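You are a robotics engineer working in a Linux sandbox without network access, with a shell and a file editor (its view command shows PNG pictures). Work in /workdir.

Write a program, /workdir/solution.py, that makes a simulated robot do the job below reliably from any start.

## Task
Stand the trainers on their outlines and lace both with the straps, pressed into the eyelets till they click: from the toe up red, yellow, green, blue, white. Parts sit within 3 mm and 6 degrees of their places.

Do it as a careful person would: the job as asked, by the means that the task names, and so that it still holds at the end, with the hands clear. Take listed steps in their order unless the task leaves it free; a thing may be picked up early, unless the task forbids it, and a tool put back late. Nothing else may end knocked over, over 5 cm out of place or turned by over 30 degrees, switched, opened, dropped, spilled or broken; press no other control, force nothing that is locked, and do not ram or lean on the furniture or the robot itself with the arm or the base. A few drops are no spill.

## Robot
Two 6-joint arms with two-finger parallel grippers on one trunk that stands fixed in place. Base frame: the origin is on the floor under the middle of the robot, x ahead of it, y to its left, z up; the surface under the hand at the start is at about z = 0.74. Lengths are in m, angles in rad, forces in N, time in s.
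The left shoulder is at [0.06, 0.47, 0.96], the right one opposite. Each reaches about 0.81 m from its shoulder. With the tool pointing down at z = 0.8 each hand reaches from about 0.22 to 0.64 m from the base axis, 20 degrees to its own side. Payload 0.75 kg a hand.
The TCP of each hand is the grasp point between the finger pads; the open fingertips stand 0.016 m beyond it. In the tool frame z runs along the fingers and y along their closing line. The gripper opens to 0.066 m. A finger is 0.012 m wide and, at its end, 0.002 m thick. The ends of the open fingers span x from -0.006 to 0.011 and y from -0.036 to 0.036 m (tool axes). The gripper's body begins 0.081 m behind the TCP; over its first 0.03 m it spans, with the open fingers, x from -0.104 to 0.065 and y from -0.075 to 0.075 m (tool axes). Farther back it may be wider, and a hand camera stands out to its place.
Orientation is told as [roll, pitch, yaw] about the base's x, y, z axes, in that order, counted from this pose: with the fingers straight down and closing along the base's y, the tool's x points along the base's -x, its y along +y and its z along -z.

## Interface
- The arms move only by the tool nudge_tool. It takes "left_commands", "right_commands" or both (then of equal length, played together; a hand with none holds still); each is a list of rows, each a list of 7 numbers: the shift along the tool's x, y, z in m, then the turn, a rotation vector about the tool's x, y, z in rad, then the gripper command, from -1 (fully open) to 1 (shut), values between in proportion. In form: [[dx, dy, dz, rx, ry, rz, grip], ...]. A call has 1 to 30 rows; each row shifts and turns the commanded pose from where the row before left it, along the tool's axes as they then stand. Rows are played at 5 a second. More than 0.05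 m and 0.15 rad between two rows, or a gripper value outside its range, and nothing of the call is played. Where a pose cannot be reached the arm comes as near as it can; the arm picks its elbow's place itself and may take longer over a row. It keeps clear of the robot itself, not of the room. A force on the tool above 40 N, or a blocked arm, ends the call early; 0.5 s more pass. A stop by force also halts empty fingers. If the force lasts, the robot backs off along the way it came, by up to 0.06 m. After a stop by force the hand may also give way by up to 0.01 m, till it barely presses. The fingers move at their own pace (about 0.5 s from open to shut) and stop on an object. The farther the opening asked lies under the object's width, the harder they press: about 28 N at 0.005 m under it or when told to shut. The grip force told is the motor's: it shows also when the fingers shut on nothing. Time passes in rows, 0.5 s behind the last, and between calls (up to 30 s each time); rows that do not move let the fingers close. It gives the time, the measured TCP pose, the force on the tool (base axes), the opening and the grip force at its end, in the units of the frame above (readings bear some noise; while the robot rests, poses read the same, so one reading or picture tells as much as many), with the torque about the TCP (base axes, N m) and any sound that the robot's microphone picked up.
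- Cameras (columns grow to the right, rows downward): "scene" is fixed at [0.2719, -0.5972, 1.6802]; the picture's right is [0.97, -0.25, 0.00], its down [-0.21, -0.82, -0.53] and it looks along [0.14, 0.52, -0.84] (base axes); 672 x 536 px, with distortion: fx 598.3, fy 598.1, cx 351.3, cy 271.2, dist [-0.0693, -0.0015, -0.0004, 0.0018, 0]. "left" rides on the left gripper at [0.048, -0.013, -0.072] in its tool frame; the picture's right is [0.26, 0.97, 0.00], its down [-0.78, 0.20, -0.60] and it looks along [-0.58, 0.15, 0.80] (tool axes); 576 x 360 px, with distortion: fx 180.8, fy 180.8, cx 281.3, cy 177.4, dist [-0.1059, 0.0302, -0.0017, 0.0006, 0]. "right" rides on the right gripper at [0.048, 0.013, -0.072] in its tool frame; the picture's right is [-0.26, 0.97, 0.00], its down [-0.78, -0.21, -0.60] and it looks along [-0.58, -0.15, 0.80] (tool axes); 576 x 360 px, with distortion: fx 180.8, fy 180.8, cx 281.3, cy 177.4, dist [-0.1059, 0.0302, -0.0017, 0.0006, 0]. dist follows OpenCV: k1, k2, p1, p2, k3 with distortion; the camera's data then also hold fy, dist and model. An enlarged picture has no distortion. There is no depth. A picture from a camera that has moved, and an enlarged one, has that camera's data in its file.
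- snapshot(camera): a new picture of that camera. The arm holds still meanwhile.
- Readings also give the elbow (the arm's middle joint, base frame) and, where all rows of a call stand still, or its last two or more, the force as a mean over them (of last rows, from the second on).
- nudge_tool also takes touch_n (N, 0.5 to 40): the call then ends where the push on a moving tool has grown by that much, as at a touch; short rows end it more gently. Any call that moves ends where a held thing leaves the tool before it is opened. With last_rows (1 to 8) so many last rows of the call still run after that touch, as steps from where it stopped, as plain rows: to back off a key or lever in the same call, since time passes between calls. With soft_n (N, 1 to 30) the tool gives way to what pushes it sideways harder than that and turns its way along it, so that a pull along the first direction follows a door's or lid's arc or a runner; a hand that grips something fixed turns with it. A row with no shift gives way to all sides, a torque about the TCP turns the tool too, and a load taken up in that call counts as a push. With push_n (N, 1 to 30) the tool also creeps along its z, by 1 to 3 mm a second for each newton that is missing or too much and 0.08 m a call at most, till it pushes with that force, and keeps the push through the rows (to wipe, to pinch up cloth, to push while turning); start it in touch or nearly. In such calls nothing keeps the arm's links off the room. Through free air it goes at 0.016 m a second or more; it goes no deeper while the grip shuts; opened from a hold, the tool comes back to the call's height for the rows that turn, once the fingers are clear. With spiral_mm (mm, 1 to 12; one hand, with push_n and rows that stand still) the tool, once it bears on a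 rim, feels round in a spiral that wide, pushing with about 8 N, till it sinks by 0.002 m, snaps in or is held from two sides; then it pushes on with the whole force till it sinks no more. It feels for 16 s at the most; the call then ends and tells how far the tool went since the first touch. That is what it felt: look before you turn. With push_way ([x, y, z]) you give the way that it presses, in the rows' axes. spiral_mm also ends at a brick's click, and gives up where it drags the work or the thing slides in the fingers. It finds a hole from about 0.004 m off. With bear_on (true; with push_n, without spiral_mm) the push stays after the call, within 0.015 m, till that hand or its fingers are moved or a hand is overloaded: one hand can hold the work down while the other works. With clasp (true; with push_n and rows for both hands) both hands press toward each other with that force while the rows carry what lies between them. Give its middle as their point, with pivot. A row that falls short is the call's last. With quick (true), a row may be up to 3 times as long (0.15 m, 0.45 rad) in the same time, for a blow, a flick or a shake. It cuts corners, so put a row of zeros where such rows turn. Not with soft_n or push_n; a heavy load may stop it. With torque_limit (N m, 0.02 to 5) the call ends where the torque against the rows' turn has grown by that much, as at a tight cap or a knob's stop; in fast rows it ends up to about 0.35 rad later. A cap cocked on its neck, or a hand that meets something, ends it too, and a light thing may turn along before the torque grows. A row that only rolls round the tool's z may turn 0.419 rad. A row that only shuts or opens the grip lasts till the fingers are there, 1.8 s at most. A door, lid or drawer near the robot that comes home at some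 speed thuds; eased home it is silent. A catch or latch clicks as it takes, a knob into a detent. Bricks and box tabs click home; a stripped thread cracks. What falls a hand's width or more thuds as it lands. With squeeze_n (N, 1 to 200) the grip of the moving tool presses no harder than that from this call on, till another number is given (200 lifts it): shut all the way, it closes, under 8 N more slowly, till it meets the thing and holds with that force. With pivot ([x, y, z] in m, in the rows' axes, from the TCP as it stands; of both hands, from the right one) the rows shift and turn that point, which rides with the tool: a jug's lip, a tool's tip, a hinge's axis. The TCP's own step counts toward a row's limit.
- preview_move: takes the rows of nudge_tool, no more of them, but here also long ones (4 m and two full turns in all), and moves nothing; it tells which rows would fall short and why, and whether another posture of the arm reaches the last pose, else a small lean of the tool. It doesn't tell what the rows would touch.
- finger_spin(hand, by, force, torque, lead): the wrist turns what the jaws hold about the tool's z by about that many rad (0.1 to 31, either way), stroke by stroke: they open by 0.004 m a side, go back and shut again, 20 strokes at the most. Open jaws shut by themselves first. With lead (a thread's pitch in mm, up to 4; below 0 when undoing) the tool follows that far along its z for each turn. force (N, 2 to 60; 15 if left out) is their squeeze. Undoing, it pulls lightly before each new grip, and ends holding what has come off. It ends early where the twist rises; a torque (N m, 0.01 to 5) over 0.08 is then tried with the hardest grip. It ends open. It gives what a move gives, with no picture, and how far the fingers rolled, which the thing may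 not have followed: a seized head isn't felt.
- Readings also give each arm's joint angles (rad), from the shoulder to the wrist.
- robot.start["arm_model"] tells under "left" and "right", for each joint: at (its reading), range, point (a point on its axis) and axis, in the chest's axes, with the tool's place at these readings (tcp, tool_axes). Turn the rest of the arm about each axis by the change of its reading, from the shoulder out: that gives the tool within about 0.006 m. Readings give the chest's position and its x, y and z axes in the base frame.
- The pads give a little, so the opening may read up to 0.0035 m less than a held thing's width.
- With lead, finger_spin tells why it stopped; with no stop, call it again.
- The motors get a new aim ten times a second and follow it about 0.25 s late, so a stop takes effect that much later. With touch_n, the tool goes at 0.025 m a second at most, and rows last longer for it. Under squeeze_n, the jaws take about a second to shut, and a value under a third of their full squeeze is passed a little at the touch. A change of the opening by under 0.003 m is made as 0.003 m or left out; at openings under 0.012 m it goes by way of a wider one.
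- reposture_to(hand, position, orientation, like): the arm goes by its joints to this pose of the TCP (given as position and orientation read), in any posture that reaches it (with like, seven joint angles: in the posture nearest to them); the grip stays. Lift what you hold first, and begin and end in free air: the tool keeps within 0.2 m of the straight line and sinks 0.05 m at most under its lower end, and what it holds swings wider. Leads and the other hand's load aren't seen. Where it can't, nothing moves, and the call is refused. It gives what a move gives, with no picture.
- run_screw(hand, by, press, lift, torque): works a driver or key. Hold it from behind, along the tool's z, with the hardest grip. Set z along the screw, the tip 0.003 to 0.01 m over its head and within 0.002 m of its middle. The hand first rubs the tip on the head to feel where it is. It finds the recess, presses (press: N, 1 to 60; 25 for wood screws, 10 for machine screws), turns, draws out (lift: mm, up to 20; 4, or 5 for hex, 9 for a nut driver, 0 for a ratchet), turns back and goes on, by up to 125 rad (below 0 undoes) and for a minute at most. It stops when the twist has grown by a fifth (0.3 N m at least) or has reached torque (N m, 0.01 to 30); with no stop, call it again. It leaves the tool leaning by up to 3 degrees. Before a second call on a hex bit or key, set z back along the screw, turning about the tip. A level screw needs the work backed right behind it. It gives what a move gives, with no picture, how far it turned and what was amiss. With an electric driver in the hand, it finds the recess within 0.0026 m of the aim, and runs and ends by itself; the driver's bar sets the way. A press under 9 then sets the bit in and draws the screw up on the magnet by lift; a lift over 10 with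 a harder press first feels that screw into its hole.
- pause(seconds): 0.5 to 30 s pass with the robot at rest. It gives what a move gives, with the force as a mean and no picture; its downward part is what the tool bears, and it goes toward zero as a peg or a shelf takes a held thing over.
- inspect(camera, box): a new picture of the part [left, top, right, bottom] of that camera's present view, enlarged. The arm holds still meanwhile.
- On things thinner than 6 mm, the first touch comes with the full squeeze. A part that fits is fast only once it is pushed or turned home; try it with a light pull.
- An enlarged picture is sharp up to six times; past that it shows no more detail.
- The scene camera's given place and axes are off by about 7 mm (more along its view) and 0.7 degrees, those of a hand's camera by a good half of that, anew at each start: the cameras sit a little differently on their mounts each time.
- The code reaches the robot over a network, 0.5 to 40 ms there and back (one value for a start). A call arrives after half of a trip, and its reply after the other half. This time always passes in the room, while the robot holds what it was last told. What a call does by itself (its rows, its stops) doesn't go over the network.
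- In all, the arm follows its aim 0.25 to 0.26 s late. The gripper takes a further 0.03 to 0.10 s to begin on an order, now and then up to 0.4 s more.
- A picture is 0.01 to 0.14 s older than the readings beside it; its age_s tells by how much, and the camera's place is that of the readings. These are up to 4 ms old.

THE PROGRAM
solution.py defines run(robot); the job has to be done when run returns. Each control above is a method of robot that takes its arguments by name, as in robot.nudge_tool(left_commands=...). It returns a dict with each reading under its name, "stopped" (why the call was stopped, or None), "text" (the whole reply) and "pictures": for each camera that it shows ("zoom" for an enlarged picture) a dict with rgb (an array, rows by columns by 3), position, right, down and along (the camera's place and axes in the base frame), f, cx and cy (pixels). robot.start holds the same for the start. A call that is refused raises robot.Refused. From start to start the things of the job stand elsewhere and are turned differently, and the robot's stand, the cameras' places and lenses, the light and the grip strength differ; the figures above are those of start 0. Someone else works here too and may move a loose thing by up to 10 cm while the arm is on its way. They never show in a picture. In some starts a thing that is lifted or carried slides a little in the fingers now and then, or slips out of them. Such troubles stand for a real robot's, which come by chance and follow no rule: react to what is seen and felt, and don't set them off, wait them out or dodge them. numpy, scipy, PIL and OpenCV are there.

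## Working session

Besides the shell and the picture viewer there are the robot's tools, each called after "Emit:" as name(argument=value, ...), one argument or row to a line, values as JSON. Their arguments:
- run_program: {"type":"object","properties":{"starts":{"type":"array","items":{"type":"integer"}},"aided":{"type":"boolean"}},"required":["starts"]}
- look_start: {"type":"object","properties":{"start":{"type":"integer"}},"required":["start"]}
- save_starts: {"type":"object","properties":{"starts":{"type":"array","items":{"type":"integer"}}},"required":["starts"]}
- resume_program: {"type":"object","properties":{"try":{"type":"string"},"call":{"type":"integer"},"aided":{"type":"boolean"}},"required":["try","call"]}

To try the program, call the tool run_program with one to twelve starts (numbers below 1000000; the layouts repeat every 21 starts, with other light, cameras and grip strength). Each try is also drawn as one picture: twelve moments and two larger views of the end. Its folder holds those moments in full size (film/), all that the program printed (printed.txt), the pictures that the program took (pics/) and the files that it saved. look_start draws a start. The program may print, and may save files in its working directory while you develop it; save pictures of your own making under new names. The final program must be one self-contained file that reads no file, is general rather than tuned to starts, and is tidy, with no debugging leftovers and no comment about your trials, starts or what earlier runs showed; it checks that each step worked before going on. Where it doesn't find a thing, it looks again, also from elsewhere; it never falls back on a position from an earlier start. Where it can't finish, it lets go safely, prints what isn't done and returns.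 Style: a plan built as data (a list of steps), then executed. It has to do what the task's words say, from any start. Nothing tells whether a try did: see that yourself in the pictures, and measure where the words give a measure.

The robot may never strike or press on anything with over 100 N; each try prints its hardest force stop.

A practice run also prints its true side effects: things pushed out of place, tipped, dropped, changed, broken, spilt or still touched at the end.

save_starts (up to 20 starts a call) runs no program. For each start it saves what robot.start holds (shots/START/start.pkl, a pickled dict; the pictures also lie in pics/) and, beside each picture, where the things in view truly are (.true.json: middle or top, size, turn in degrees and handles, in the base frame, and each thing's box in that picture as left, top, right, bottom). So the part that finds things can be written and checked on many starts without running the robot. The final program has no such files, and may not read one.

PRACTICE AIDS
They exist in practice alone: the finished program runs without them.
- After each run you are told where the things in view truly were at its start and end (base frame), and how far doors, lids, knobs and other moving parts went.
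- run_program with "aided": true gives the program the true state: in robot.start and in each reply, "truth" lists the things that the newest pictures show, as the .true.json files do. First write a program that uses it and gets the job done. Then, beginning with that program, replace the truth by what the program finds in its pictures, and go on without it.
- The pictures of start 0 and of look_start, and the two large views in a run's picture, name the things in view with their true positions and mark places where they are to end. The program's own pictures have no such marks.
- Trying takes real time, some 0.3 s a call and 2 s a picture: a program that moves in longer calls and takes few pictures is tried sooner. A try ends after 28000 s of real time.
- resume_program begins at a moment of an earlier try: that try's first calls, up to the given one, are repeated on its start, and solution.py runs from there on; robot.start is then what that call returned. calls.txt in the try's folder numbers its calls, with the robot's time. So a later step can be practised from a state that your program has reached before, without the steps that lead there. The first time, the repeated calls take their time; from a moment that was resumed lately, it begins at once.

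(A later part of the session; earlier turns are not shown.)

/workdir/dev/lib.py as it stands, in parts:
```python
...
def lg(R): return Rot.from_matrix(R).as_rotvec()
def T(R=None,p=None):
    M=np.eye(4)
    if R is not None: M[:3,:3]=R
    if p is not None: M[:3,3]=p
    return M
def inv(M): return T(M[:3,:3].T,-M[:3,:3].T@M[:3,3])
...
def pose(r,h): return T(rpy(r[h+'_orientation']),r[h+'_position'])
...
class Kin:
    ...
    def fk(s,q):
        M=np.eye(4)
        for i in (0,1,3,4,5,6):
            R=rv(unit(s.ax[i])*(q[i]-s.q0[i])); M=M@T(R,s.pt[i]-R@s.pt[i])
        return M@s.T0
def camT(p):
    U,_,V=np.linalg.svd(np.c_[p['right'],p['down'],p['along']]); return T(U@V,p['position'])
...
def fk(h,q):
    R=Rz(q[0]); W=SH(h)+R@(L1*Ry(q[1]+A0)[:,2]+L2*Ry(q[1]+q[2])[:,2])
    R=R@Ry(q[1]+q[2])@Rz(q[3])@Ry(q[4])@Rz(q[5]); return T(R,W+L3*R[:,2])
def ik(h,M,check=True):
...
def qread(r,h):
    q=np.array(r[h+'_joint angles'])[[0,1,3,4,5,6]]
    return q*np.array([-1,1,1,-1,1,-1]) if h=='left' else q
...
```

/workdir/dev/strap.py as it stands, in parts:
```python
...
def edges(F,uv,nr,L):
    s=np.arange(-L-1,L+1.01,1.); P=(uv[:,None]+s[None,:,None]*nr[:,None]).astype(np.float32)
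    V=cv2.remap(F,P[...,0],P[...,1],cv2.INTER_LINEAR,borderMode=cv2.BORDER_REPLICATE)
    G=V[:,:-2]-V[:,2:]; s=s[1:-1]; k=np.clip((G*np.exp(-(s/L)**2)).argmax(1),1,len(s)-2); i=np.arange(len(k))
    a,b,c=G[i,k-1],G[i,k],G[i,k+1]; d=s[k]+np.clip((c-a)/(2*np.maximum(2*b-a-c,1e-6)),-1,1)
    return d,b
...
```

```bash
cd /workdir; python3 - <<'E'
import pickle,numpy as np,glob
o=pickle.load(open(sorted(glob.glob('runs/*/o.pkl'))[-1],'rb'))
f=lambda v:' '.join(f'{x*1e3:5.1f}' for x in v)
for k,(t,d) in enumerate(o):
    if k%3==0: print('cmd',f(d['right'][0]))
    print(f'{t:4.1f}',f(d['right'][1]),' |',f(d['left'][1]))
E
```

```text
cmd  20.0 -40.0  40.0  40.0 -40.0  40.0
 5.4  20.7   1.2  24.6  36.6 -28.4  43.8  |  17.1 -20.8  29.9  37.5 -35.8  36.8
 6.4  20.7   0.7  29.6  36.2 -34.4  46.3  |  17.4 -21.4  31.1  38.6 -35.9  35.7
 7.5  21.0   0.1  30.3  36.0 -34.3  46.7  |  17.3 -22.0  31.6  38.4 -35.8  35.9
cmd  25.0 -50.0  50.0  50.0 -50.0  50.0
 8.2  22.1  -4.5  33.2  48.9 -41.3  45.3  |  22.2 -30.1  36.8  44.7 -45.7  52.5
 9.2  22.4  -5.6  34.8  49.3 -43.5  45.5  |  22.3 -30.2  35.9  38.8 -45.8  57.4
10.3  22.7  -6.3  35.4  49.2 -43.2  45.7  |  22.4 -30.9  36.7  39.0 -45.9  57.2
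cmd  26.5 -53.0  53.0  53.0 -53.0  53.0
11.0  25.7  -8.8  37.8  46.6 -44.4  48.8  |  22.7 -30.7  41.8  52.8 -46.6  51.0
12.1  26.1  -9.9  38.7  47.0 -44.9  48.8  |  23.4 -31.7  44.3  57.4 -48.0  48.2
13.1  26.4 -10.6  39.3  47.0 -44.7  49.0  |  23.9 -32.4  44.4  56.9 -48.2  49.3
cmd  28.0 -56.0  56.0  56.0 -56.0  56.0
13.8  26.9 -10.9  38.7  58.2 -43.6  49.0  |  24.0 -32.9  46.1  58.7 -48.3  47.2
14.9  26.6 -11.5  37.6  60.8 -42.9  47.8  |  24.2 -33.5  47.3  59.8 -48.4  46.2
15.9  26.9 -12.7  39.0  60.5 -42.9  48.3  |  23.5 -33.2  46.9  56.7 -46.6  48.3
cmd  23.0 -46.0  46.0  46.0 -46.0  46.0
16.6  26.8 -13.3  39.4  48.3 -42.5  49.2  |  24.0 -33.7  48.1  58.3 -47.6  38.3
17.7  26.3 -13.6  38.7  45.8 -43.2  46.3  |  24.1 -34.1  47.5  57.1 -47.6  39.9
18.7  26.7 -13.1  37.6  43.5 -40.5  49.3  |  23.9 -34.6  47.2  55.7 -47.5  41.4
cmd  18.0 -36.0  36.0  36.0 -36.0  36.0
19.5  21.5 -14.9  35.9  41.8 -33.8  30.2  |  21.1 -34.9  44.1  41.3 -42.2  38.0
20.5  20.9 -14.5  33.6  39.8 -32.2  31.7  |  20.4 -34.6  43.3  42.4 -40.5  34.7
21.5  20.8 -14.3  31.5  40.8 -30.2  30.8  |  20.3 -34.8  42.5  40.8 -40.4  36.5
cmd  13.0 -26.0  26.0  26.0 -26.0  26.0
22.3  17.9 -15.2  26.5  28.1 -26.2  25.9  |  17.8 -35.0  35.1  34.1 -35.8  25.1
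23.3  17.7 -15.9  27.1  26.1 -27.8  26.9  |  17.8 -35.2  34.3  33.3 -36.2  24.9
24.3  17.8 -13.8  22.5  27.3 -25.3  25.8  |  17.8 -35.2  34.8  37.7 -35.6  21.0
cmd   8.0 -16.0  16.0  16.0 -16.0  16.0
25.1  11.2 -13.8  11.5  20.9 -14.5  13.9  |   9.9 -31.7  24.6  22.7 -17.2  14.4
26.1  10.8 -13.5   6.5  20.2 -12.3  11.7  |   8.5 -30.1  22.6  21.8 -14.1  13.0
27.1  10.6 -13.1   5.5  20.7 -12.0  10.8  |   8.5 -30.4  21.2  15.7 -14.4  17.5
cmd   3.0  -6.0   6.0   6.0  -6.0   6.0
27.9   4.1  -6.6   2.3  17.3  -6.9  -6.1  |   5.0 -22.7  13.7   8.6  -6.9   5.8
28.9   3.8  -5.2  -0.6  17.4  -4.2  -7.1  |   5.1 -22.1  12.4   8.5  -7.3   4.9
29.9   3.5  -5.3  -0.5  17.7  -5.0  -6.1  |   5.1 -22.4  11.7   8.7  -8.2   4.6
cmd   1.5  -3.0   3.0   3.0  -3.0   3.0
30.7   3.6  -2.3  -5.9  13.3   5.4  -5.7  |   4.3 -21.3  11.4  11.4  -6.4   1.5
31.7   3.4  -1.7  -7.6  14.1   6.1  -6.9  |   4.5 -21.1  10.3  10.5  -6.5   2.9
32.8   3.7  -2.0  -6.5  10.9   5.0  -4.1  |   4.0 -21.3   9.3   8.6  -6.1   4.7
cmd -18.5  37.0 -37.0 -37.0  37.0 -37.0
33.5 -15.0  35.0 -37.0 -27.6  33.9 -35.8  | -16.1  18.2 -29.9 -34.1  35.4 -32.6
34.5 -16.1  36.7 -40.4 -31.5  35.4 -38.1  | -16.7  20.2 -33.2 -39.4  36.6 -30.3
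35.6 -16.2  36.9 -41.1 -31.2  35.6 -38.7  | -17.1  20.4 -33.8 -38.1  37.0 -31.2
cmd   6.5 -13.0  13.0  13.0 -13.0  13.0
36.5   1.9  29.7  -3.6  14.2  -4.0   7.6  |   3.3   1.2   2.6  -4.4  -9.1  25.0
37.5   1.8  28.4  -1.3  14.5  -6.7   7.8  |   4.2  -1.6   5.2  -2.7 -10.3  26.6
38.6   2.1  27.6  -0.6  14.5  -6.5   8.0  |   4.1  -2.5   5.7  -3.3 -10.2  27.2
cmd  -3.5   7.0  -7.0  -7.0   7.0  -7.0
39.3   0.9  26.9  -4.7  -2.3   9.2  -5.3  |  -2.1  -2.1   1.4  -9.4   4.8   2.9
40.4   0.4  26.4  -5.2  -4.0   8.9  -5.0  |  -2.5  -1.7   0.4  -7.4   6.0  -0.0
41.4   0.5  27.1  -7.8  -4.8  11.2  -3.9  |  -2.8  -1.7  -0.2  -8.5   6.2   1.0
cmd   6.5 -13.0  13.0  13.0 -13.0  13.0
42.1   3.1  25.7  -4.3  11.6  -1.1  10.1  |   3.0  -2.0   1.2  -0.6  -7.8  23.0
43.1   4.8  25.6  -0.1  12.0  -4.3  10.9  |   3.6  -2.6   2.1  -0.9  -8.8  23.5
44.2   5.1  25.1   0.8  11.6  -4.4  11.6  |   3.6  -3.0   2.9  -0.3  -8.8  22.7
```

```bash
cd /workdir; cat > tmp/t.py <<'E'
import sys; sys.path.insert(0,'/workdir/dev')
from lib import *
from scipy.optimize import least_squares
for run in('008_start0','008_start4'):
    D=pickle.load(open(f'runs/{run}/data.pkl','rb'))
    for h in('left','right'):
        S=[p for p in D['shots'] if p['cam']==h]
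        A=np.array([np.r_[(inv(pose(p['read'],h))@camT(p))[:3,3]*1e3,lg((inv(pose(p['read'],h))@camT(p))[:3,:3])*1e3] for p in S])
        B=np.array([np.r_[(inv(fk(h,qread(p['read'],h)))@pose(p['read'],h))[:3,3]*1e3,lg((inv(fk(h,qread(p['read'],h)))@pose(p['read'],h))[:3,:3])*1e3] for p in S])
        M=inv(pose(D['start'],h))@camT(D['start']['pictures'][h])
        print(run,h,'cam',A.mean(0).round(1),A.std(0).round(2),'start',(M[:3,3]*1e3).round(1),'\n   fk',B.mean(0).round(2),B.std(0).round(2))
# stiffness
def jac(h,q):
    M=fk(h,q); return np.array([np.r_[(fk(h,q+d)[:3,3]-M[:3,3]),lg(fk(h,q+d)[:3,:3]@M[:3,:3].T)]/1e-5 for d in np.eye(6)*1e-5]).T
for run in('008_start0','008_start4'):
    D=pickle.load(open(f'runs/{run}/data.pkl','rb'))
    for h in('left','right'):
        X=[];Y=[];Q=[]
        for p in D['shots']:
            if p['cam']!=h: continue
            r=p['read']; l=[l for l in D['log'] if l[0]==h and l[4]==r['t']]
            if not l: continue
            q=qread(r,h); X.append(ik(h,l[0][1],False)-ik(h,l[0][2],False)); Y.append(-jac(h,q).T@np.r_[r[h+'_contact_force'],r[h+'_moment']]); Q.append(q)
        X=np.array(X);Y=np.array(Y)
        print(run,h,[f'{np.polyfit(X[:,j],Y[:,j],1)[0]:.0f} r={np.corrcoef(X[:,j],Y[:,j])[0,1]:.2f} tau={np.abs(Y[:,j]).max():.2f}' for j in range(6)])
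E
python3 tmp/t.py
```

```text
008_start0 left cam [  48.5  -12.6  -73.3 -543.7 -419.9 1263.7] [0.27 0.25 0.18 0.81 0.86 0.56] start [ 49.  -12.6 -73.2] 
   fk [ 0.04  0.1  -0.66 -0.08 -0.75 -0.83] [0.37 0.35 0.29 1.07 0.93 0.87]
008_start0 right cam [  47.6   14.3  -72.8 -448.3 -583.2 1758.6] [0.49 0.55 0.25 0.81 0.66 0.49] start [ 47.9  14.6 -72.9] 
   fk [ 0.04 -0.22 -0.57  0.13 -1.09  1.05] [0.32 0.3  0.23 0.6  0.81 1.1 ]
008_start4 left cam [  48.1  -13.5  -73.  -543.8 -418.7 1263.9] [0.36 0.21 0.21 0.97 0.84 0.35] start [ 48.3 -13.7 -73.1] 
   fk [-0.07  0.23 -0.64 -0.14 -1.1  -0.85] [0.33 0.33 0.32 1.22 1.14 0.97]
008_start4 right cam [  49.3   13.3  -73.9 -448.5 -582.3 1758.8] [0.5  0.53 0.46 0.8  0.7  0.59] start [ 50.1  13.7 -73. ] 
   fk [ 0.07 -0.28 -0.5   0.52 -0.93  1.09] [0.27 0.31 0.29 0.85 1.13 0.9 ]
008_start0 left ['80 r=0.18 tau=2.76', '-23 r=-0.25 tau=4.51', '359 r=0.79 tau=7.35', '9 r=0.14 tau=0.87', '-249 r=-0.49 tau=6.48', '-3 r=-0.23 tau=0.14']
008_start0 right ['100 r=0.37 tau=2.78', '11 r=0.11 tau=3.04', '385 r=0.87 tau=6.34', '9 r=0.12 tau=0.92', '-218 r=-0.43 tau=4.66', '-1 r=-0.11 tau=0.13']
008_start4 left ['21 r=0.06 tau=3.45', '-24 r=-0.24 tau=4.26', '371 r=0.84 tau=7.64', '-11 r=-0.16 tau=0.70', '-277 r=-0.54 tau=6.23', '1 r=0.13 tau=0.12']
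008_start4 right ['123 r=0.40 tau=2.63', '10 r=0.11 tau=2.95', '327 r=0.86 tau=7.43', '5 r=0.10 tau=0.95', '-295 r=-0.67 tau=5.04', '-2 r=-0.27 tau=0.18']
```

```bash
mkdir -p /workdir/src; cd /workdir
cat > src/10_geometry.py <<'E'
"""Stand two trainers on their outlines and lace them with press-in straps.

Every part is found by fitting its outline to enlarged pictures, so that it is
known relative to the fingers that are about to touch it.  Lengths are in
metres unless a name or a factor MM says otherwise.
"""
import cv2
import numpy as np
from scipy.optimize import least_squares
from scipy.spatial.transform import Rotation

MM = 0.001
DEG = np.pi / 180
X, Y, Z = np.eye(3)
TABLE = 0.74


class Failed(Exception):
    """A step did not work."""


# ---------------------------------------------------------------- geometry

def unit(v):
    v = np.asarray(v, float)
    return v / np.linalg.norm(v, axis=-1, keepdims=True)


def rot(vector):
    return cv2.Rodrigues(np.asarray(vector, float))[0]


def rotvec(matrix):
    return Rotation.from_matrix(matrix[:3, :3]).as_rotvec()


def pose(rotation=None, place=None):
    out = np.eye(4)
    if rotation is not None:
        out[:3, :3] = rotation
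    if place is not None:
        out[:3, 3] = place
    return out


def shift(vector):
    return pose(None, vector)


def step(six):
    """The pose for a shift and a rotation vector."""
    return pose(rot(six[3:]), six[:3])


def between(a, b):
    """Shift and rotation vector that lead from pose a to pose b, in a's axes."""
    d = inverse(a) @ b
    return np.r_[d[:3, 3], rotvec(d)]


def inverse(m):
    return pose(m[:3, :3].T, -m[:3, :3].T @ m[:3, 3])


def carry(m, points):
    return np.asarray(points) @ m[:3, :3].T + m[:3, 3]


def frame(z, y, place):
    """The pose with this z axis whose y axis is as near to y as it can be."""
    z = unit(z)
    y = unit(y - z * np.dot(y, z))
    return pose(np.c_[np.cross(y, z), y, z], place)


def flat(x, y, z, yaw):
    return pose(rot(Z * yaw), [x, y, z])


def yaw_of(m):
    return np.arctan2(m[1, 0], m[0, 0])


def heading(azimuth):
    return np.array([np.cos(azimuth), np.sin(azimuth), 0.0])


def downward(tilt, azimuth):
    """The direction that points down and leans by tilt toward azimuth."""
    return np.sin(tilt) * heading(azimuth) - np.cos(tilt) * Z


def gap(a, b):
    return np.linalg.norm(a[:3, 3] - b[:3, 3])


def angle(a, b):
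    return np.linalg.norm(rotvec(a[:3, :3].T @ b[:3, :3]))


E
cat > src/20_shapes.py <<'E'
# ------------------------------------------------------------------ shapes
# Strap axes: x along it, z up (the pins point down), origin midway between
# the undersides of its two heads.  Trainer axes: x from toe to heel, origin
# under its middle.  Tip axes: the tool's, origin midway between the fingertips.

COLOURS = ("red", "yellow", "green", "blue", "white")
PIN_SPAN = dict(zip(COLOURS, np.array([48.55, 53.1, 54.8, 56.5, 59.5]) * MM))
PIN_LENGTH = 8.5 * MM
BLOCK_HALF = np.array([7.94, 4.47, 5.39]) * MM
BLOCK = np.array([0, 0, 9.56]) * MM
EYELETS = np.array([
    [[-33.30, -24.46, 80.59], [-33.29, 24.09, 80.59]],
    [[-17.40, -27.20, 89.41], [-17.40, 25.91, 89.41]],
    [[-1.55, -28.22, 98.26], [-1.55, 26.57, 98.26]],
    [[14.32, -29.06, 107.10], [14.32, 27.43, 107.10]],
    [[30.38, -30.57, 114.70], [30.38, 28.95, 114.70]]]) * MM
EYELET_SLOPES = np.array([30, 30, 30, 30, 20]) * DEG
TIP = shift([0.0025, 0, 0.016])
FULL_OPENING = 0.066


def circle(count):
    t = np.linspace(0, 2 * np.pi, count, endpoint=False)
    return np.c_[np.cos(t), np.sin(t), np.zeros(count)]


class Solid:
    """A union of convex lumps, seen by its silhouette."""

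    def __init__(self, lumps, shown=None):
        self.lumps = lumps
        self.points = np.vstack(lumps)
        self.shown = shown

    def hulls(self, picture, where):
        for lump in self.lumps:
            uv = picture.project(carry(where, lump))
            order = cv2.convexHull(uv.astype(np.float32), returnPoints=False)[:, 0]
            yield lump[order], uv[order]

    def outline(self, picture, where, spacing=4.0):
        """Points on the silhouette and its outward normals in the picture."""
        points, normals, owners, sides = [], [], [], []
        for k, (corners, uv) in enumerate(self.hulls(picture, where)):
            edge = np.roll(uv, -1, 0) - uv
            length = np.linalg.norm(edge, axis=1) + 1e-9
            out = np.c_[edge[:, 1], -edge[:, 0]] / length[:, None]
            out *= np.sign((out * (uv - uv.mean(0))).sum())
            sides.append((out, (out * uv).sum(1)))
            run = np.r_[0, np.cumsum(length)]
            at = np.arange(spacing / 2, run[-1], spacing)
            i = np.searchsorted(run, at) - 1
            part = ((at - run[i]) / length[i])[:, None]
            points.append(corners[i] * (1 - part) + np.roll(corners, -1, 0)[i] * part)
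            normals.append(out[i])
            owners.append(np.full(len(i), k))
        points, normals, owners = map(np.concatenate, (points, normals, owners))
        probes = picture.project(carry(where, points)) + 1.5 * normals
        keep = self.shown(points) if self.shown else np.ones(len(points), bool)
        for k, (out, offset) in enumerate(sides):
            keep &= (owners == k) | ((probes @ out.T - offset).max(1) > 0)
        return points[keep], normals[keep]

    def mask(self, picture, where):
        out = np.zeros(picture.rgb.shape[:2], np.uint8)
        for _, uv in self.hulls(picture, where):
            corners = np.round(np.clip(uv, -8000, 8000) * 8).astype(np.int32)
            cv2.fillConvexPoly(out, corners, 1, shift=3)
        return out


def strap_solid(colour):
    half, ring = PIN_SPAN[colour] / 2, circle(16)
    t = np.linspace(0, np.pi / 2, 4)
    ball = np.array([[np.cos(a) * np.cos(b), np.cos(a) * np.sin(b), np.sin(a)]
                     for a in t for b in t])
    corner = BLOCK_HALF + (ball - 1) * 2.4 * MM
    lumps = [BLOCK + np.vstack([corner * [i, j, k]
                                for i in (-1, 1) for j in (-1, 1) for k in (-1, 1)])]
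    for end in (-1, 1):
        for profile in ([(3.9, 0), (3.9, 3.04), (3.06, 3.88)],
                        [(1.44, 0), (1.44, -6.9), (0.6, -8.5)]):
            lumps.append(np.vstack([(ring * r + Z * z) * MM + X * end * half
                                    for r, z in profile]))
        cuts = [X * end * x + MM * (ring[:, [2, 0, 1]] * [0, 3.23, 1.7]
                                    + Z * (7.11 - 5.05 * (x / half) ** 1.94))
                for x in np.linspace(7 * MM, half - 2 * MM, 4)]
        lumps += [np.vstack(cuts[i:i + 2]) for i in range(3)]
    return Solid(lumps)


STRAPS = {colour: strap_solid(colour) for colour in COLOURS}


def finger_solid(opening, length=0.022):
    lumps = [np.array([[x, side * (opening / 2 + y), -back]
                       for back in (0, length)
                       for x, skew in ((4.95 * MM + 0.199 * back, 0.028),
                                       (-4.95 * MM - 0.339 * back, -0.028))
                       for y in (0.089 * back - 0.09 * MM, 1.48 * MM + (0.408 + skew) * back)])
             for side in (-1, 1)]
    return Solid(lumps, lambda points: points[:, 2] > 0.002 - length)


class Eyelets:
    """The metal rings of one trainer, seen by their inner and outer edges."""

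    RADIUS, WIRE = 3.45 * MM, 0.7 * MM

    def __init__(self, mirrored):
        self.pairs = EYELETS * [1, -1 if mirrored else 1, 1]
        self.points = self.pairs.reshape(-1, 3)
        self.rows = list(range(len(self.pairs)))

    def outline(self, picture, where):
        eye = carry(inverse(where), picture.pose[:3, 3])
        points, outward = [], []
        for row in self.rows:
            for centre in self.pairs[row]:
                lean = rot(-Y * EYELET_SLOPES[row]) @ rot(-X * np.sign(centre[1]) * 7.5 * DEG)
                radial = circle(14) @ lean.T
                wire = centre + self.RADIUS * radial
                across = unit(np.cross(np.cross(lean[:, 2], radial), wire - eye))
                for sign in (1, -1):
                    points.append(wire + sign * self.WIRE * across)
                    outward.append(sign * across)
        points, outward = np.vstack(points), np.vstack(outward)
        uv = picture.project(carry(where, points))
        return points, unit(picture.project(carry(where, points + outward * 1e-4)) - uv)


E
cat > src/30_vision.py <<'E'
# ------------------------------------------------------------------ vision

def blur(image, sigma):
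    return cv2.GaussianBlur(image, (0, 0), sigma)


def camera_pose(data):
    u, _, v = np.linalg.svd(np.c_[data["right"], data["down"], data["along"]])
    return pose(u @ v, data["position"])


class Picture:
    """An enlarged picture, which has no distortion, and where it was taken from."""

    def __init__(self, data, where, joints=None):
        self.rgb = data["rgb"]
        self.f = data["f"]
        self.centre = np.array([data["cx"], data["cy"]])
        self.size = np.array(self.rgb.shape[1::-1])
        self.pose = where
        self.joints = joints
        self.hidden = np.zeros(self.rgb.shape[:2], np.uint8)
        self.layers = {}

    def local(self, points):
        return (np.asarray(points) - self.pose[:3, 3]) @ self.pose[:3, :3]

    def project(self, points):
        p = self.local(points)
        return p[..., :2] / np.maximum(p[..., 2:], 1e-3) * self.f + self.centre

    def on_level(self, uv, height):
        """Where the rays through these pixels meet the level at this height."""
        xy = (np.asarray(uv, float) - self.centre) / self.f
        rays = np.c_[xy, np.ones(len(xy))] @ self.pose[:3, :3].T
        return self.pose[:3, 3] + rays * ((height - self.pose[2, 3]) / rays[:, 2])[:, None]

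    def pixels_per_metre(self, point):
        return self.f / self.local(point)[2]

    def shows(self, uv):
        inside = (uv > 2).all(-1) & (uv < self.size - 3).all(-1)
        i = np.clip(uv, 0, self.size - 1).astype(int)
        return inside & (self.hidden[i[..., 1], i[..., 0]] == 0)

    def hide(self, solid, where, margin=3):
        grown = cv2.dilate(solid.mask(self, where), np.ones((2 * margin + 1,) * 2, np.uint8))
        self.hidden = self.hidden | grown

    def layer(self, name):
        """A grey picture that is high where the pixels look like the named stuff."""
        if name not in self.layers:
            r, g, b = cv2.split(blur(self.rgb.astype(np.float32), 0.7))
            total = (r + g + b + 60) / 2
            self.layers[name] = {
                "red": lambda: (r - 1.5 * g + 0.5 * b) / total,
                "yellow": lambda: ((r + g) / 2 - b) / total,
                "green": lambda: (g - (r + b) / 2) / total,
                "blue": lambda: (b - r) / total,
                "white": lambda: np.minimum(np.minimum(r, g), b) / 255,
                "finger": lambda: -np.minimum(np.maximum(np.maximum(r, g), b), 130) / 255,
                "paint": lambda: (b - r) / total,
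            }[name]()
        return self.layers[name]


def sample(layer, uv):
    uv = uv.astype(np.float32)
    return cv2.remap(layer, uv[..., 0], uv[..., 1], cv2.INTER_LINEAR,
                     borderMode=cv2.BORDER_REPLICATE)


def nearest_edges(layer, uv, normals, reach):
    """How far along each normal the layer falls off most steeply, and how steeply."""
    s = np.arange(-np.ceil(reach) - 1, np.ceil(reach) + 2)
    values = sample(layer, uv[:, None] + s[None, :, None] * normals[:, None])
    fall, s = values[:, :-2] - values[:, 2:], s[1:-1]
    k = np.clip((fall * np.exp(-(s / reach) ** 2)).argmax(1), 1, len(s) - 2)
    before, peak, after = (fall[np.arange(len(k)), k + d] for d in (-1, 0, 1))
    fine = (after - before) / (2 * np.maximum(2 * peak - before - after, 1e-6))
    return s[k] + np.clip(fine, -1, 1), peak


class Fit:
    """A shape's pose, refined from a guess by the edges in one picture.

    spread: how far the guess may be off, as shifts and turns in the shape's axes.
    reach: how far from the guess an edge is looked for at first.
    """

    def __init__(self, picture, shape, stuff, guess, spread, reach, contrast=0.02):
        self.picture, self.pose = picture, guess
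        self.support, self.count, self.information = 0.0, 0, np.zeros((6, 6))
        stiffness = 1 / np.asarray(spread, float) ** 2
        layer = picture.layer(stuff)
        first = reach * picture.pixels_per_metre(carry(guess, shape.points.mean(0)))
        reaches = [r for r in first * 0.62 ** np.arange(8) if r > 3.5] + [3.5, 3, 3]
        for r in reaches:
            points, normals = shape.outline(picture, self.pose)
            uv = picture.project(carry(self.pose, points))
            seen = picture.shows(uv)
            if seen.sum() < 12:
                return
            points, normals, uv = points[seen], normals[seen], uv[seen]
            along, steep = nearest_edges(blur(layer, r / 10) if r > 8 else layer, uv, normals, r)
            targets = uv + normals * along[:, None]
            clear = np.clip(steep / max(np.percentile(steep, 60), 1e-4), 0, 1) ** 2
            scale = max(r / 4, 0.7)
            for _ in range(3):
                world = carry(self.pose, points)
                miss = ((picture.project(world) - targets) * normals).sum(1)
                p = picture.local(world)
                pull = np.c_[normals, -(normals * p[:, :2]).sum(1) / p[:, 2]] * picture.f / p[:, 2:]
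                pull = pull @ picture.pose[:3, :3].T @ self.pose[:3, :3]
                slope = np.c_[pull, np.cross(points, pull)]
                weight = clear / (scale ** 2 + miss ** 2) / 4
                self.information = slope.T @ (slope * weight[:, None])
                self.pose = self.pose @ step(-np.linalg.solve(
                    self.information + np.diag(stiffness),
                    slope.T @ (weight * miss) + stiffness * between(guess, self.pose)))
        agree = (abs(miss) < 1.3) & (steep > contrast)
        self.support, self.count = agree.mean(), int(agree.sum())


def spread(shifts, turns):
    """Six uncertainties from millimetres and degrees, each one number or three."""
    return np.r_[np.broadcast_to(shifts, 3) * MM, np.broadcast_to(turns, 3) * DEG]


def slide(picture, solid, stuff, where, reach, part=None):
    """The shift in pixels, up to reach, that best lays a silhouette on the picture."""
    scale = picture.pixels_per_metre(carry(where, solid.points.mean(0)))
    fine, wide = max(0.4 * MM * scale, 1), 1.8 * MM * scale
    mask = solid.mask(picture, where).astype(np.float32)
    pattern = blur(mask, fine) - blur(mask, wide)
    if part is not None:
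        pattern *= part
    layer = picture.layer(stuff)
    pad = int(reach * scale)
    detail = cv2.copyMakeBorder(blur(layer, fine) - blur(layer, wide), *[pad] * 4,
                                cv2.BORDER_CONSTANT, value=0)
    _, score, _, at = cv2.minMaxLoc(cv2.matchTemplate(detail, pattern, cv2.TM_CCORR))
    return np.array(at, float) - pad, score / max((pattern ** 2).sum(), 1e-6)


def bright_rings(picture, diameter):
    """Middles of the bright rings of about this many pixels that lie on black."""
    layer = picture.layer("white")
    size = int(diameter) | 1
    ridges = cv2.morphologyEx(layer, cv2.MORPH_TOPHAT, np.ones((size, size), np.uint8))
    bright = ((ridges > 0.13) & (layer - ridges < 0.27)).astype(np.uint8)
    _, labels, stats, _ = cv2.connectedComponentsWithStats(bright)
    found = []
    for x, y, w, h, _ in stats[1:]:
        if 0.55 * diameter < max(w, h) < 1.9 * diameter and min(w, h) > 0.25 * diameter:
            middle = np.array([x + (w - 1) / 2, y + (h - 1) / 2])
            if layer[int(middle[1] + 0.5), int(middle[0] + 0.5)] < 0.75 * layer[y:y + h, x:x + w].max():
                found.append(middle)
    return np.array(found).reshape(-1, 2)


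def find_eyelets(picture, eyelets, floor, near):
    """The pose of a trainer that stands on this level, from the rings in the picture."""
    model = eyelets.points
    uv = bright_rings(picture, 8.3 * MM * picture.pixels_per_metre(near))
    if len(uv) < 6:
        return None
    places = np.array([picture.on_level(uv, floor + point[2])[:, :2] for point in model])
    best, best_score = None, 5.5
    for a, b in ((0, 6), (1, 7), (2, 8), (3, 9), (0, 1), (4, 5), (8, 9)):
        span = (model[b] - model[a])[:2]
        seen = places[b][None] - places[a][:, None]
        fitting = abs(np.linalg.norm(seen, axis=2) / np.linalg.norm(span) - 1) < 0.15
        for i, j in zip(*np.nonzero(fitting)):
            yaw = np.arctan2(*seen[i, j][::-1]) - np.arctan2(*span[::-1])
            middle = (places[a, i] + places[b, j]) / 2 - (rot(Z * yaw) @ (model[a] + model[b]))[:2] / 2
            guess = flat(*middle, floor, yaw)
            misses = np.linalg.norm(places - carry(guess, model)[:, None, :2], axis=2)
            score = np.exp(-(misses.min(1) / (6 * MM)) ** 2).sum()
            if score > best_score:
                best, best_score = (guess, misses), score
    if best is None:
        return None
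    guess, misses = best
    paired = misses.min(1) < 8 * MM
    targets = uv[misses.argmin(1)[paired]]

    def residuals(six):
        seen = picture.project(carry(guess @ step(six), model[paired]))
        return np.r_[(seen - targets).ravel(), six / spread(20, 5)]

    return guess @ step(least_squares(residuals, np.zeros(6), x_scale=0.01, loss="soft_l1").x)


E
cat > src/40_arm.py <<'E'
# -------------------------------------------------------------------- arms

MOVING_JOINTS = [0, 1, 3, 4, 5, 6]
ROW_SHIFT, ROW_TURN, MOST_ROWS = 0.048, 0.145, 30


class Arm:
    """One arm: its kinematics, its calibration and what it was last told.

    Poses are true poses of the tip.  The joints' readings are off by constant
    angles, which are learned from pictures; they also trail their aim by a
    sag plus friction, which is learned from every free move.
    """

    def __init__(self, robot, name):
        self.robot, self.name = robot, name
        self.side = 1 if name == "left" else -1
        start = robot.start
        model = start["arm_model"][name]
        points = np.array(model["point"]) + start["chest position"]
        self.shoulder = points[1]
        ends = [points[1], points[3], points[5], np.add(model["tcp"], start["chest position"])]
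        self.links = np.linalg.norm(np.diff(ends, axis=0), axis=1)
        upper = points[3] - points[1]
        self.crank = np.arctan2(np.hypot(*upper[:2]), upper[2]) - model["at"][1]
        self.limits = np.array(model["range"])[MOVING_JOINTS].T + [[0.08], [-0.08]]
        self.limits[0, 2] = self.crank + 0.3
        self.limits[0, 4] = 0.25
        self.offsets = np.zeros(6)
        self.note(start)
        self.aim = self.joints.copy()
        self.grip = -1.0
        self.lens = start["pictures"][name]
        self.told_mount = inverse(self.tool(self.joints)) @ camera_pose(self.lens)
        self.mount = inverse(TIP) @ self.told_mount
        self.lag = np.array([[0, -8, 0, 0, 0, 0], [3, 17, 9, 6, 5, 5]]).T * 1e-3
        self.lag_doubt = np.array([np.diag([s, s / 2]) ** 2 for s in self.lag[:, 1]])

    def tool(self, q):
        turn = rot(Z * q[0])
        forearm = turn @ rot(Y * (q[1] + q[2]))
        hand = forearm @ rot(Z * q[3]) @ rot(Y * q[4]) @ rot(Z * q[5])
        ways = np.c_[turn @ rot(Y * (q[1] + self.crank))[:, 2], forearm[:, 2], hand[:, 2]]
        return pose(hand, self.shoulder + ways @ self.links)

    def solve(self, tool):
        """Joint angles for a pose of the tool; the arm stretches toward what is too far."""
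        upper, fore, hand = self.links
        wrist = tool[:3, 3] - hand * tool[:3, 2] - self.shoulder
        bend = np.arccos(np.clip((wrist @ wrist - upper ** 2 - fore ** 2) / (2 * upper * fore), -1, 1))
        lean = (np.arctan2(np.hypot(*wrist[:2]), wrist[2])
                - np.arctan2(fore * np.sin(bend), upper + fore * np.cos(bend)))
        waist = np.arctan2(wrist[1], wrist[0])
        r = (rot(Z * waist) @ rot(Y * (lean + bend))).T @ tool[:3, :3]
        return np.array([waist, lean - self.crank, bend + self.crank, np.arctan2(r[1, 2], r[0, 2]),
                         np.arccos(np.clip(r[2, 2], -1, 1)), np.arctan2(r[2, 1], -r[2, 0])])

    def tip_at(self, joints):
        return self.tool(joints + self.offsets) @ TIP

    @property
    def tip(self):
        return self.tip_at(self.joints)

    def joints_for(self, tip):
        return self.solve(tip @ inverse(TIP)) - self.offsets

    def reaches(self, tip):
        q = self.joints_for(tip)
        return bool((q > self.limits[0]).all() and (q < self.limits[1]).all())

    def note(self, reply):
        turn = Rotation.from_euler("xyz", reply[self.name + "_orientation"]).as_matrix()
        self.joints = self.solve(pose(turn @ np.diag([-1.0, 1, -1]), reply[self.name + "_position"]))
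        self.opening = reply[self.name + "_gripper_width"]
        self.force = np.array(reply[self.name + "_contact_force"])
        self.reply = reply

    def set_opening(self, opening):
        """Choose the opening that the next rows ask for."""
        self.grip = float(np.clip(1 - 2 * opening / FULL_OPENING, -1, 1))

    def rows_to(self, aims):
        """Rows that lead the commanded pose through these joint angles."""
        rows, last = [], self.aim
        for aim in aims:
            six = between(self.tool(last), self.tool(aim))
            parts = max(np.linalg.norm(six[:3]) / ROW_SHIFT, np.linalg.norm(six[3:]) / ROW_TURN)
            if parts > 1:
                self.aim, before = last, self.aim
                rows += self.rows_to(np.linspace(last, aim, int(parts) + 2)[1:])
                self.aim = before
            else:
                rows.append([*map(float, six), self.grip])
            last = aim
        return rows

    def play(self, aims, **options):
        """Send the arm through these aims and return the last reply."""
        rows = self.rows_to(aims)
        for first in range(0, len(rows), MOST_ROWS):
            reply = self.robot.nudge_tool(
                **{self.name + "_commands": rows[first:first + MOST_ROWS]}, **options)
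            self.note(reply)
            if reply["stopped"]:
                self.aim = self.joints + self.lag[:, 0]
                return reply
        self.aim = np.array(aims[-1])
        return reply

    def follow(self, path, rest=0, learn=True, **options):
        """Move the joints along a path, leading each by as much as it trails."""
        start, last, aims = self.joints, self.joints, []
        for q in path:
            way = np.where(abs(q - last) * len(path) > [4e-4, 4e-4, 6e-4, 3e-3, 1e-3, 3e-3],
                           np.sign(q - last), 0)
            aims.append(np.clip(q + self.lag[:, 0] + way * self.lag[:, 1],
                                *(self.limits + [[-0.06], [0.06]])))
            pace, last = abs(q - last), q
        reply = self.play(aims + aims[-1:] * rest, **options)
        if learn and not reply["stopped"]:
            self.learn_lag(way, pace * 0.5 ** rest, self.joints - start, path[-1] - start)
        return reply

    def learn_lag(self, way, pace, moved, wanted):
        travel = np.linalg.norm(moved)
        for j in range(6):
            size = self.lag[j, 1]
            self.lag_doubt[j] += np.diag([0.12 + min(travel, 1) * 0.6, 0.06 + min(travel, 1) * 0.2]) ** 2 * size ** 2
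            if way[j]:
                trail = self.aim[j] - self.joints[j]
                if abs(wanted[j]) > 1e-3 and moved[j] / wanted[j] < 0.25:
                    trail += way[j] * 0.12 * size
                h = np.array([1, way[j]])
                gain = self.lag_doubt[j] @ h / (h @ self.lag_doubt[j] @ h + (5e-4 + 0.1 * pace[j]) ** 2)
                self.lag[j] += gain * (trail - h @ self.lag[j])
                self.lag_doubt[j] -= np.outer(gain, h @ self.lag_doubt[j])
                self.lag[j, 1] = np.clip(self.lag[j, 1], 1.5e-3, 0.03)

    def line(self, target, stride=0.03, start=None):
        """Joint angles along the straight way to a pose."""
        start = self.tip if start is None else start
        six = between(start, target)
        count = int(max(np.linalg.norm(six[:3]) / stride, np.linalg.norm(six[3:]) / 0.13)) + 1
        return [self.joints_for(start @ step(six * k / count)) for k in range(1, count + 1)]

    def swing(self, target, start=None):
        """Joint angles along the way to a pose on which all joints turn evenly."""
        first = self.joints if start is None else self.joints_for(start)
        last = self.joints_for(target)
        marks = [self.tool(q) for q in np.linspace(first, last, 9)]
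        count = max(max(gap(a, b) / 0.042, angle(a, b) / 0.135) for a, b in zip(marks, marks[1:]))
        return list(np.linspace(first, last, int(8 * count) + 2)[1:])

    def move(self, *targets, stride=0.03, rest=1, **options):
        """Go straight through these poses."""
        path, start = [], self.tip
        for target in targets:
            if not self.reaches(target):
                raise Failed(f"the {self.name} arm cannot reach there")
            path += self.line(target, stride, start)
            start = target
        return self.follow(path, rest, **options)

    def settle(self, target, within=0.5 * MM, tries=5):
        """Close in on a pose by the readings."""
        for _ in range(tries):
            now = self.tip
            straight = angle(now, target) < 0.9 * DEG
            if straight and gap(now, target) < within:
                return True
            if straight:
                slope = np.array([self.tip_at(self.joints + d)[:3, 3] - now[:3, 3]
                                  for d in np.eye(6)[:3] * 1e-4]).T / 1e-4
                goal = self.joints + np.r_[np.linalg.solve(slope, target[:3, 3] - now[:3, 3]), 0, 0, 0]
                if angle(self.tip_at(goal), target) > 0.9 * DEG:
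                    goal = self.joints_for(target)
            else:
                goal = self.joints_for(target)
            self.follow([goal], rest=1)
        return gap(self.tip, target) < within

    def hold_still(self):
        return self.joints + self.lag[:, 0]

    def work_fingers(self, opening, **options):
        """Open or shut without moving."""
        self.set_opening(opening)
        return self.play([self.aim], **options)

    def viewpoint(self, point, way, distance, across, lead=14 * DEG):
        """The pose from which the camera sees a point along a way, clear of the fingers."""
        turn = frame(way, across, point)[:3, :3] @ rot(Y * lead)
        return pose(turn, point - way * distance - turn @ self.mount[:3, 3])

    def look(self, points, margin=0.01):
        """An enlarged picture of these points from the hand's camera."""
        data = enlarge(self.robot, self.name, self.lens, self.tip @ self.mount, points, margin)
        joints = self.solve(camera_pose(data) @ inverse(self.told_mount))
        picture = Picture(data, self.tip_at(joints) @ self.mount, joints)
        picture.tip = self.tip_at(joints)
        picture.hide(finger_solid(self.opening, 0.045), picture.tip)
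        return picture


def enlarge(robot, camera, lens, where, points, margin):
    """The camera's data and enlarged picture for a box round these points."""
    local = carry(inverse(where), np.reshape(points, (-1, 3)))
    local = np.vstack([local + margin * d for d in (X, -X, Y, -Y)])
    local[:, 2] = np.maximum(local[:, 2], np.linalg.norm(local[:, :2], axis=1) / 2)
    matrix = np.array([[lens["f"], 0, lens["cx"]], [0, lens.get("fy", lens["f"]), lens["cy"]], [0, 0, 1]])
    uv = cv2.projectPoints(local, np.zeros(3), np.zeros(3), matrix,
                           np.asarray(lens.get("dist", np.zeros(5)), float))[0].reshape(-1, 2)
    size = np.array(lens["rgb"].shape[1::-1])
    low, high = np.clip(uv.min(0), 0, size), np.clip(uv.max(0), 0, size)
    half = size / 2 * np.clip(((high - low) / size).max(), 1 / 6, 1)
    middle = np.clip((low + high) / 2, half, size - half)
    box = [int(round(v)) for v in (*(middle - half), *(middle + half))]
    return robot.inspect(camera=camera, box=box)["pictures"]["zoom"]


def together(*moves):
    """Lead both arms through their paths at once; each move is (arm, path)."""
    plans = {arm: [q + arm.lag[:, 0] for q in path] for arm, path in moves}
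    rows = {arm: arm.rows_to(aims) for arm, aims in plans.items()}
    count = max(map(len, rows.values())) + 2
    for arm in rows:
        rows[arm] += [[0.0] * 6 + [arm.grip]] * (count - len(rows[arm]))
    for first in range(0, count, MOST_ROWS):
        reply = arm.robot.nudge_tool(**{arm.name + "_commands": rows[arm][first:first + MOST_ROWS]
                                        for arm in rows})
        for arm in rows:
            arm.note(reply)
            arm.aim = arm.hold_still() if reply["stopped"] else plans[arm][-1]
        if reply["stopped"]:
            raise Failed("a move was stopped: " + str(reply["stopped"]))


E
cat > src/50_calibration.py <<'E'
# ------------------------------------------------------------- calibration

def find_fingers(arm):
    """Learn where the camera sits by the fingertips in its picture; False if unclear."""
    fingers = finger_solid(arm.opening)
    ends = np.array([lump[:4].mean(0) for lump in fingers.lumps])
    picture = arm.look(carry(arm.tip, ends), 0.016)
    picture.hidden[:] = 0
    rows, columns = np.mgrid[:picture.size[1], :picture.size[0]]
    seen = []
    for lump, uv in zip(fingers.lumps, picture.project(carry(picture.tip, ends))):
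        near = np.hypot(columns - uv[0], rows - uv[1]) < 0.1 * picture.f
        seen.append(uv + slide(picture, Solid([lump]), "finger", picture.tip, 0.012, near)[0])
    off = least_squares(lambda d: (picture.project(carry(picture.tip, ends + d)) - seen).ravel(),
                        np.zeros(3), x_scale=MM).x
    fit = Fit(picture, fingers, "finger", picture.tip @ shift(off), spread(10, 0.4), 2 * MM)
    if fit.support < 0.6 or gap(fit.pose, picture.tip) > 0.015:
        return False
    arm.mount = inverse(fit.pose) @ picture.pose
    return True


def learn_offsets(arm, fits):
    """Learn the joints' offsets from views of a trainer on the table; return its pose."""
    views = [(fit.picture.joints, inverse(fit.picture.pose) @ fit.pose) for fit in fits]
    first, middle = fits[0].pose, shift(0.1 * Z)

    def residuals(x):
        stands = flat(*x[6:10]) @ middle
        misses = [between(stands, arm.tool(q + x[:6]) @ TIP @ arm.mount @ step(x[10:]) @ seen @ middle)
                  / spread(0.6, 0.25) for q, seen in views]
        return np.r_[np.ravel(misses), x[:6] / (1.7 * DEG), (x[8] - TABLE) / MM, x[10:] / spread(0.5, 0.25)]

    x = np.r_[arm.offsets, first[:2, 3], TABLE, yaw_of(first), np.zeros(6)]
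    x = least_squares(residuals, x, x_scale=0.01, loss="soft_l1").x
    arm.offsets = x[:6]
    return flat(*x[6:10])


E
cat > dev/hooks.py <<'E'
"""development hooks: save pictures with overlays, log moves"""
import sys,glob,types,pickle,time,cv2,numpy as np
np.set_printoptions(precision=4,suppress=True,linewidth=200)
def load(upto='99'):
    m=types.ModuleType('S'); sys.modules['S']=m
    src=''.join(open(f).read() for f in sorted(glob.glob('/workdir/src/*.py')) if f.split('/')[-1][:2]<=upto)
    exec(compile(src,'/workdir/tmp/built.py','exec'),m.__dict__)
    try: open('/workdir/tmp/built.py','w').write(src)
    except OSError: pass
    return m
N=[0]
def overlay(S,pic,items,name,save=True):
    im=pic.rgb[...,::-1].copy()
    for shape,where in items:
        P,n=shape.outline(pic,where)
        uv=pic.project(S.carry(where,P))
        for u in uv[pic.shows(uv)]: cv2.circle(im,tuple((u*8).astype(int)),5,(255,0,255),-1,cv2.LINE_AA,3)
    N[0]+=1
    if save: cv2.imwrite(f'o{N[0]:03d}_{name}.jpg',im,[1,90])
    return im
def six(S,a,b):
    d=S.between(a,b); return f'{(d[:3]*1e3).round(1)} {np.degrees(d[3:]).round(1)}'
def truthT(S,t,flip=1):
    R=S.rot(S.Z*np.radians(t['yaw']))@(S.rot(S.X*flip*np.pi/2) if t['tilt']>45 else np.eye(3))
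    return S.pose(R,np.array(t['centre'])-R@[0,0,.0032])
E
cat > dev/e1.py <<'E'
import sys; sys.path.insert(0,'/workdir/dev')
from hooks import *
S=load(); globals().update({k:v for k,v in S.__dict__.items() if not k.startswith('__')})
def calib(robot):
    arms=[Arm(robot,'left'),Arm(robot,'right')]; tr={t['name']:t for t in robot.start['truth']}
    together(*[(a,a.swing(frame(-Z,Y,[0.28,a.side*0.25,0.9]))) for a in arms])
    for a in arms: m=a.mount; print('fingers',find_fingers(a),six(S,m,a.mount))
    c={a:np.r_[tr['washed right trainer' if a.side>0 else 'washed left trainer']['centre'][:2],0.84] for a in arms}; E={a:Eyelets(a.side>0) for a in arms}; F={a:[] for a in arms}
    for tilt,az,dist in[(22,15,.2),(45,-15,.2),(50,55,.2)]:
        together(*[(a,a.swing(a.viewpoint(c[a],downward(tilt*DEG,-a.side*az*DEG),dist,heading((90-a.side*az)*DEG),17*DEG))) for a in arms])
        for a in arms:
            p=a.look(c[a],0.06); g=find_eyelets(p,E[a],TABLE,c[a])
            if g is None: print('no eyelets'); overlay(S,p,[],'no'); continue
            f=Fit(p,E[a],'white',g,spread(10,5),1.0*MM); print('eye',f.support,f.count,f.pose[:3,3]); F[a].append(f); overlay(S,p,[(E[a],f.pose)],'eye')
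    sh={}
    for a in arms: sh[a]=learn_offsets(a,F[a]); print(np.degrees(a.offsets).round(2),sh[a][:3,3],np.degrees(yaw_of(sh[a])))
    return arms,E,sh
def see(a,col,guess,name,sp,reach=2*MM,sl=0.012,flips=False):
    p=a.look(carry(guess,STRAPS[col].points[::20]),0.012); best=None
    for g in([guess,guess@shift(Z*.0032)@pose(rot(X*np.pi))@shift(-Z*.0032)] if flips else [guess]):
        if sl:
            d,sc=slide(p,STRAPS[col],col,g,sl); g=shift(p.pose[:3,:2]@d/p.pixels_per_metre(g[:3,3]))@g
        f=Fit(p,STRAPS[col],col,g,sp,reach)
        if best is None or f.support>best.support: best=f
    overlay(S,p,[(STRAPS[col],best.pose)],name); print(name,'sup %.2f'%best.support,best.count,best.pose[:3,3].round(4),'in tip',six(S,p.tip,best.pose)); return best
def st(a,tag,tg=None): print(tag,'t',a.reply['t'],'w',a.opening,a.reply[a.name+'_finger_force'],'F',a.force,six(S,tg,a.tip) if tg is not None else a.tip[:3,3],a.reply['stopped'] or '',a.reply.get('sound',''))
def run(robot):
    (L,R),E,sh=calib(robot); a=R
    together((L,L.swing(frame(-Z,Y,[0.25,0.4,1.0]))),(R,R.swing(frame(-Z,Y,[0.36,-0.2,0.93]))))
    t=[t for t in robot.start['truth'] if t['name'].startswith('blue') and t['centre'][1]<0][0]; col='blue'
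    g=truthT(S,t); a.move(frame(-Z,Y,g[:3,3]+[0.02,0,0.06]))
    f=see(a,col,g,'top',spread(10,[.7,10,.7]),flips=True); s=f.pose
    # top grasp
    y=s[:3,2]*np.sign(s[1,2]); tg=frame(-Z,y,carry(s,BLOCK)-Z*0.0030); a.set_opening(0.026)
    a.move(shift(Z*0.02)@tg); st(a,'above',shift(Z*0.02)@tg)
    a.move(tg,stride=0.008); st(a,'down',tg); a.settle(tg,0.8*MM); st(a,'settled',tg)
    a.work_fingers(0); st(a,'shut',tg); inhand=inverse(a.tip)@s
    a.move(shift(Z*0.04)@tg); st(a,'lift'); f=see(a,col,a.tip@inhand,'held',spread(3,5),sl=0); inhand=inverse(f.picture.tip)@f.pose
    goal=frame(-X,np.sign(s[2,1])*Z,[0.36,-0.23,TABLE+0.0055]); tg=goal@inverse(inhand)
    a.move(shift(Z*0.03)@tg); a.move(tg,stride=0.008); st(a,'put',tg); a.work_fingers(0.022); a.move(shift(Z*0.04)@tg)
    s=shift(-Z*MM)@goal
    def grasp(s): return frame(downward(45*DEG,np.arctan2(-s[1,2],-s[0,2])),s[:3,0]*np.sign(s[1,0]),carry(s,[0,0,0.0125])+Z*0.0002)
    a.set_opening(0.024); tg=grasp(s); a.move(shift(Z*0.02)@tg@shift(-Z*0.015))
    s=see(a,col,s,'pre',spread(10,[.7,10,.7])).pose; tg=grasp(s)
    a.move(shift(Z*0.006)@tg@shift(-Z*0.005)); s=see(a,col,s,'pre2',spread(10,[.7,10,.7]),sl=0).pose; tg=grasp(s)
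    a.move(tg,stride=0.004); st(a,'down',tg); a.settle(tg,0.4*MM); st(a,'settled',tg); s=see(a,col,s,'at',spread(10,[.7,10,.7]),sl=0).pose
    a.work_fingers(0); st(a,'shut',tg); s=see(a,col,s,'shut',spread(3,10),sl=0).pose; inhand=inverse(a.tip)@s
    a.move(shift(Z*0.05)@tg); st(a,'lift'); f=see(a,col,a.tip@inhand,'held',spread(3,10),sl=0); inhand=inverse(f.picture.tip)@f.pose
    robot.pause(seconds=3); f=see(a,col,a.tip@inhand,'held2',spread(3,10),sl=0); inhand=inverse(f.picture.tip)@f.pose
    # insertion
    a.move(shift(Z*0.13)@tg); shoe=sh[a]
    def home(shoe): return shoe@pose(rot(Z*np.pi/2*np.sign((shoe@pose(rot(Z*np.pi/2)))[:3,0]@(a.tip@inhand)[:3,0])),E[a].pairs[3].mean(0))
    tg=shift(Z*0.025)@home(shoe)@inverse(inhand); print('reach',a.reaches(tg)); a.move(tg)
    for hgt in(0.013,0.0115,0.006,0.002):
        p=a.look(np.r_[carry(shoe,E[a].points[2:]),carry(a.tip@inhand,STRAPS[col].points[::20])],0.006)
        f=Fit(p,STRAPS[col],col,p.tip@inhand,spread(2,5),1.5*MM); inhand=inverse(p.tip)@f.pose; p.hide(STRAPS[col],f.pose)
        e=Fit(p,E[a],'white',shoe,spread(3,1),1.5*MM); shoe=e.pose; p.hidden[:]=0; overlay(S,p,[(E[a],shoe),(STRAPS[col],f.pose)],'ins')
        print('sup',f.support,e.support,'strap rel home',six(S,home(shoe),f.pose),'inhand',six(S,np.eye(4),inhand))
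        tg=shift(Z*hgt)@home(shoe)@inverse(inhand); a.move(tg,stride=0.004,learn=hgt>0.01); st(a,'ins',tg)
        if hgt>0.01: a.settle(tg,0.4*MM); st(a,'set',tg)
    for d in(0,4,8,12,16,22,28):
        r=a.move(shift(-Z*d*MM)@home(shoe)@inverse(inhand),learn=False); st(a,f'push{d}',home(shoe)@inverse(inhand))
        if 'click' in r['text'] or r['stopped']: print(r['text'][-400:]); break
    see(a,col,home(shoe),'pushed',spread(3,10),sl=0)
    a.follow([a.joints],learn=False); a.work_fingers(0.024); a.move(a.tip@shift(-Z*0.03)); f=see(a,col,home(shoe),'end',spread(3,10),sl=0); print(six(S,home(shoe),f.pose))
E
cat > solution.py <<'E'
import sys; sys.path.insert(0,'/workdir/dev')
from e1 import run
E
python3 -c "
import sys; sys.path.insert(0,'dev')
import e1"
```

```text
(no output)
```

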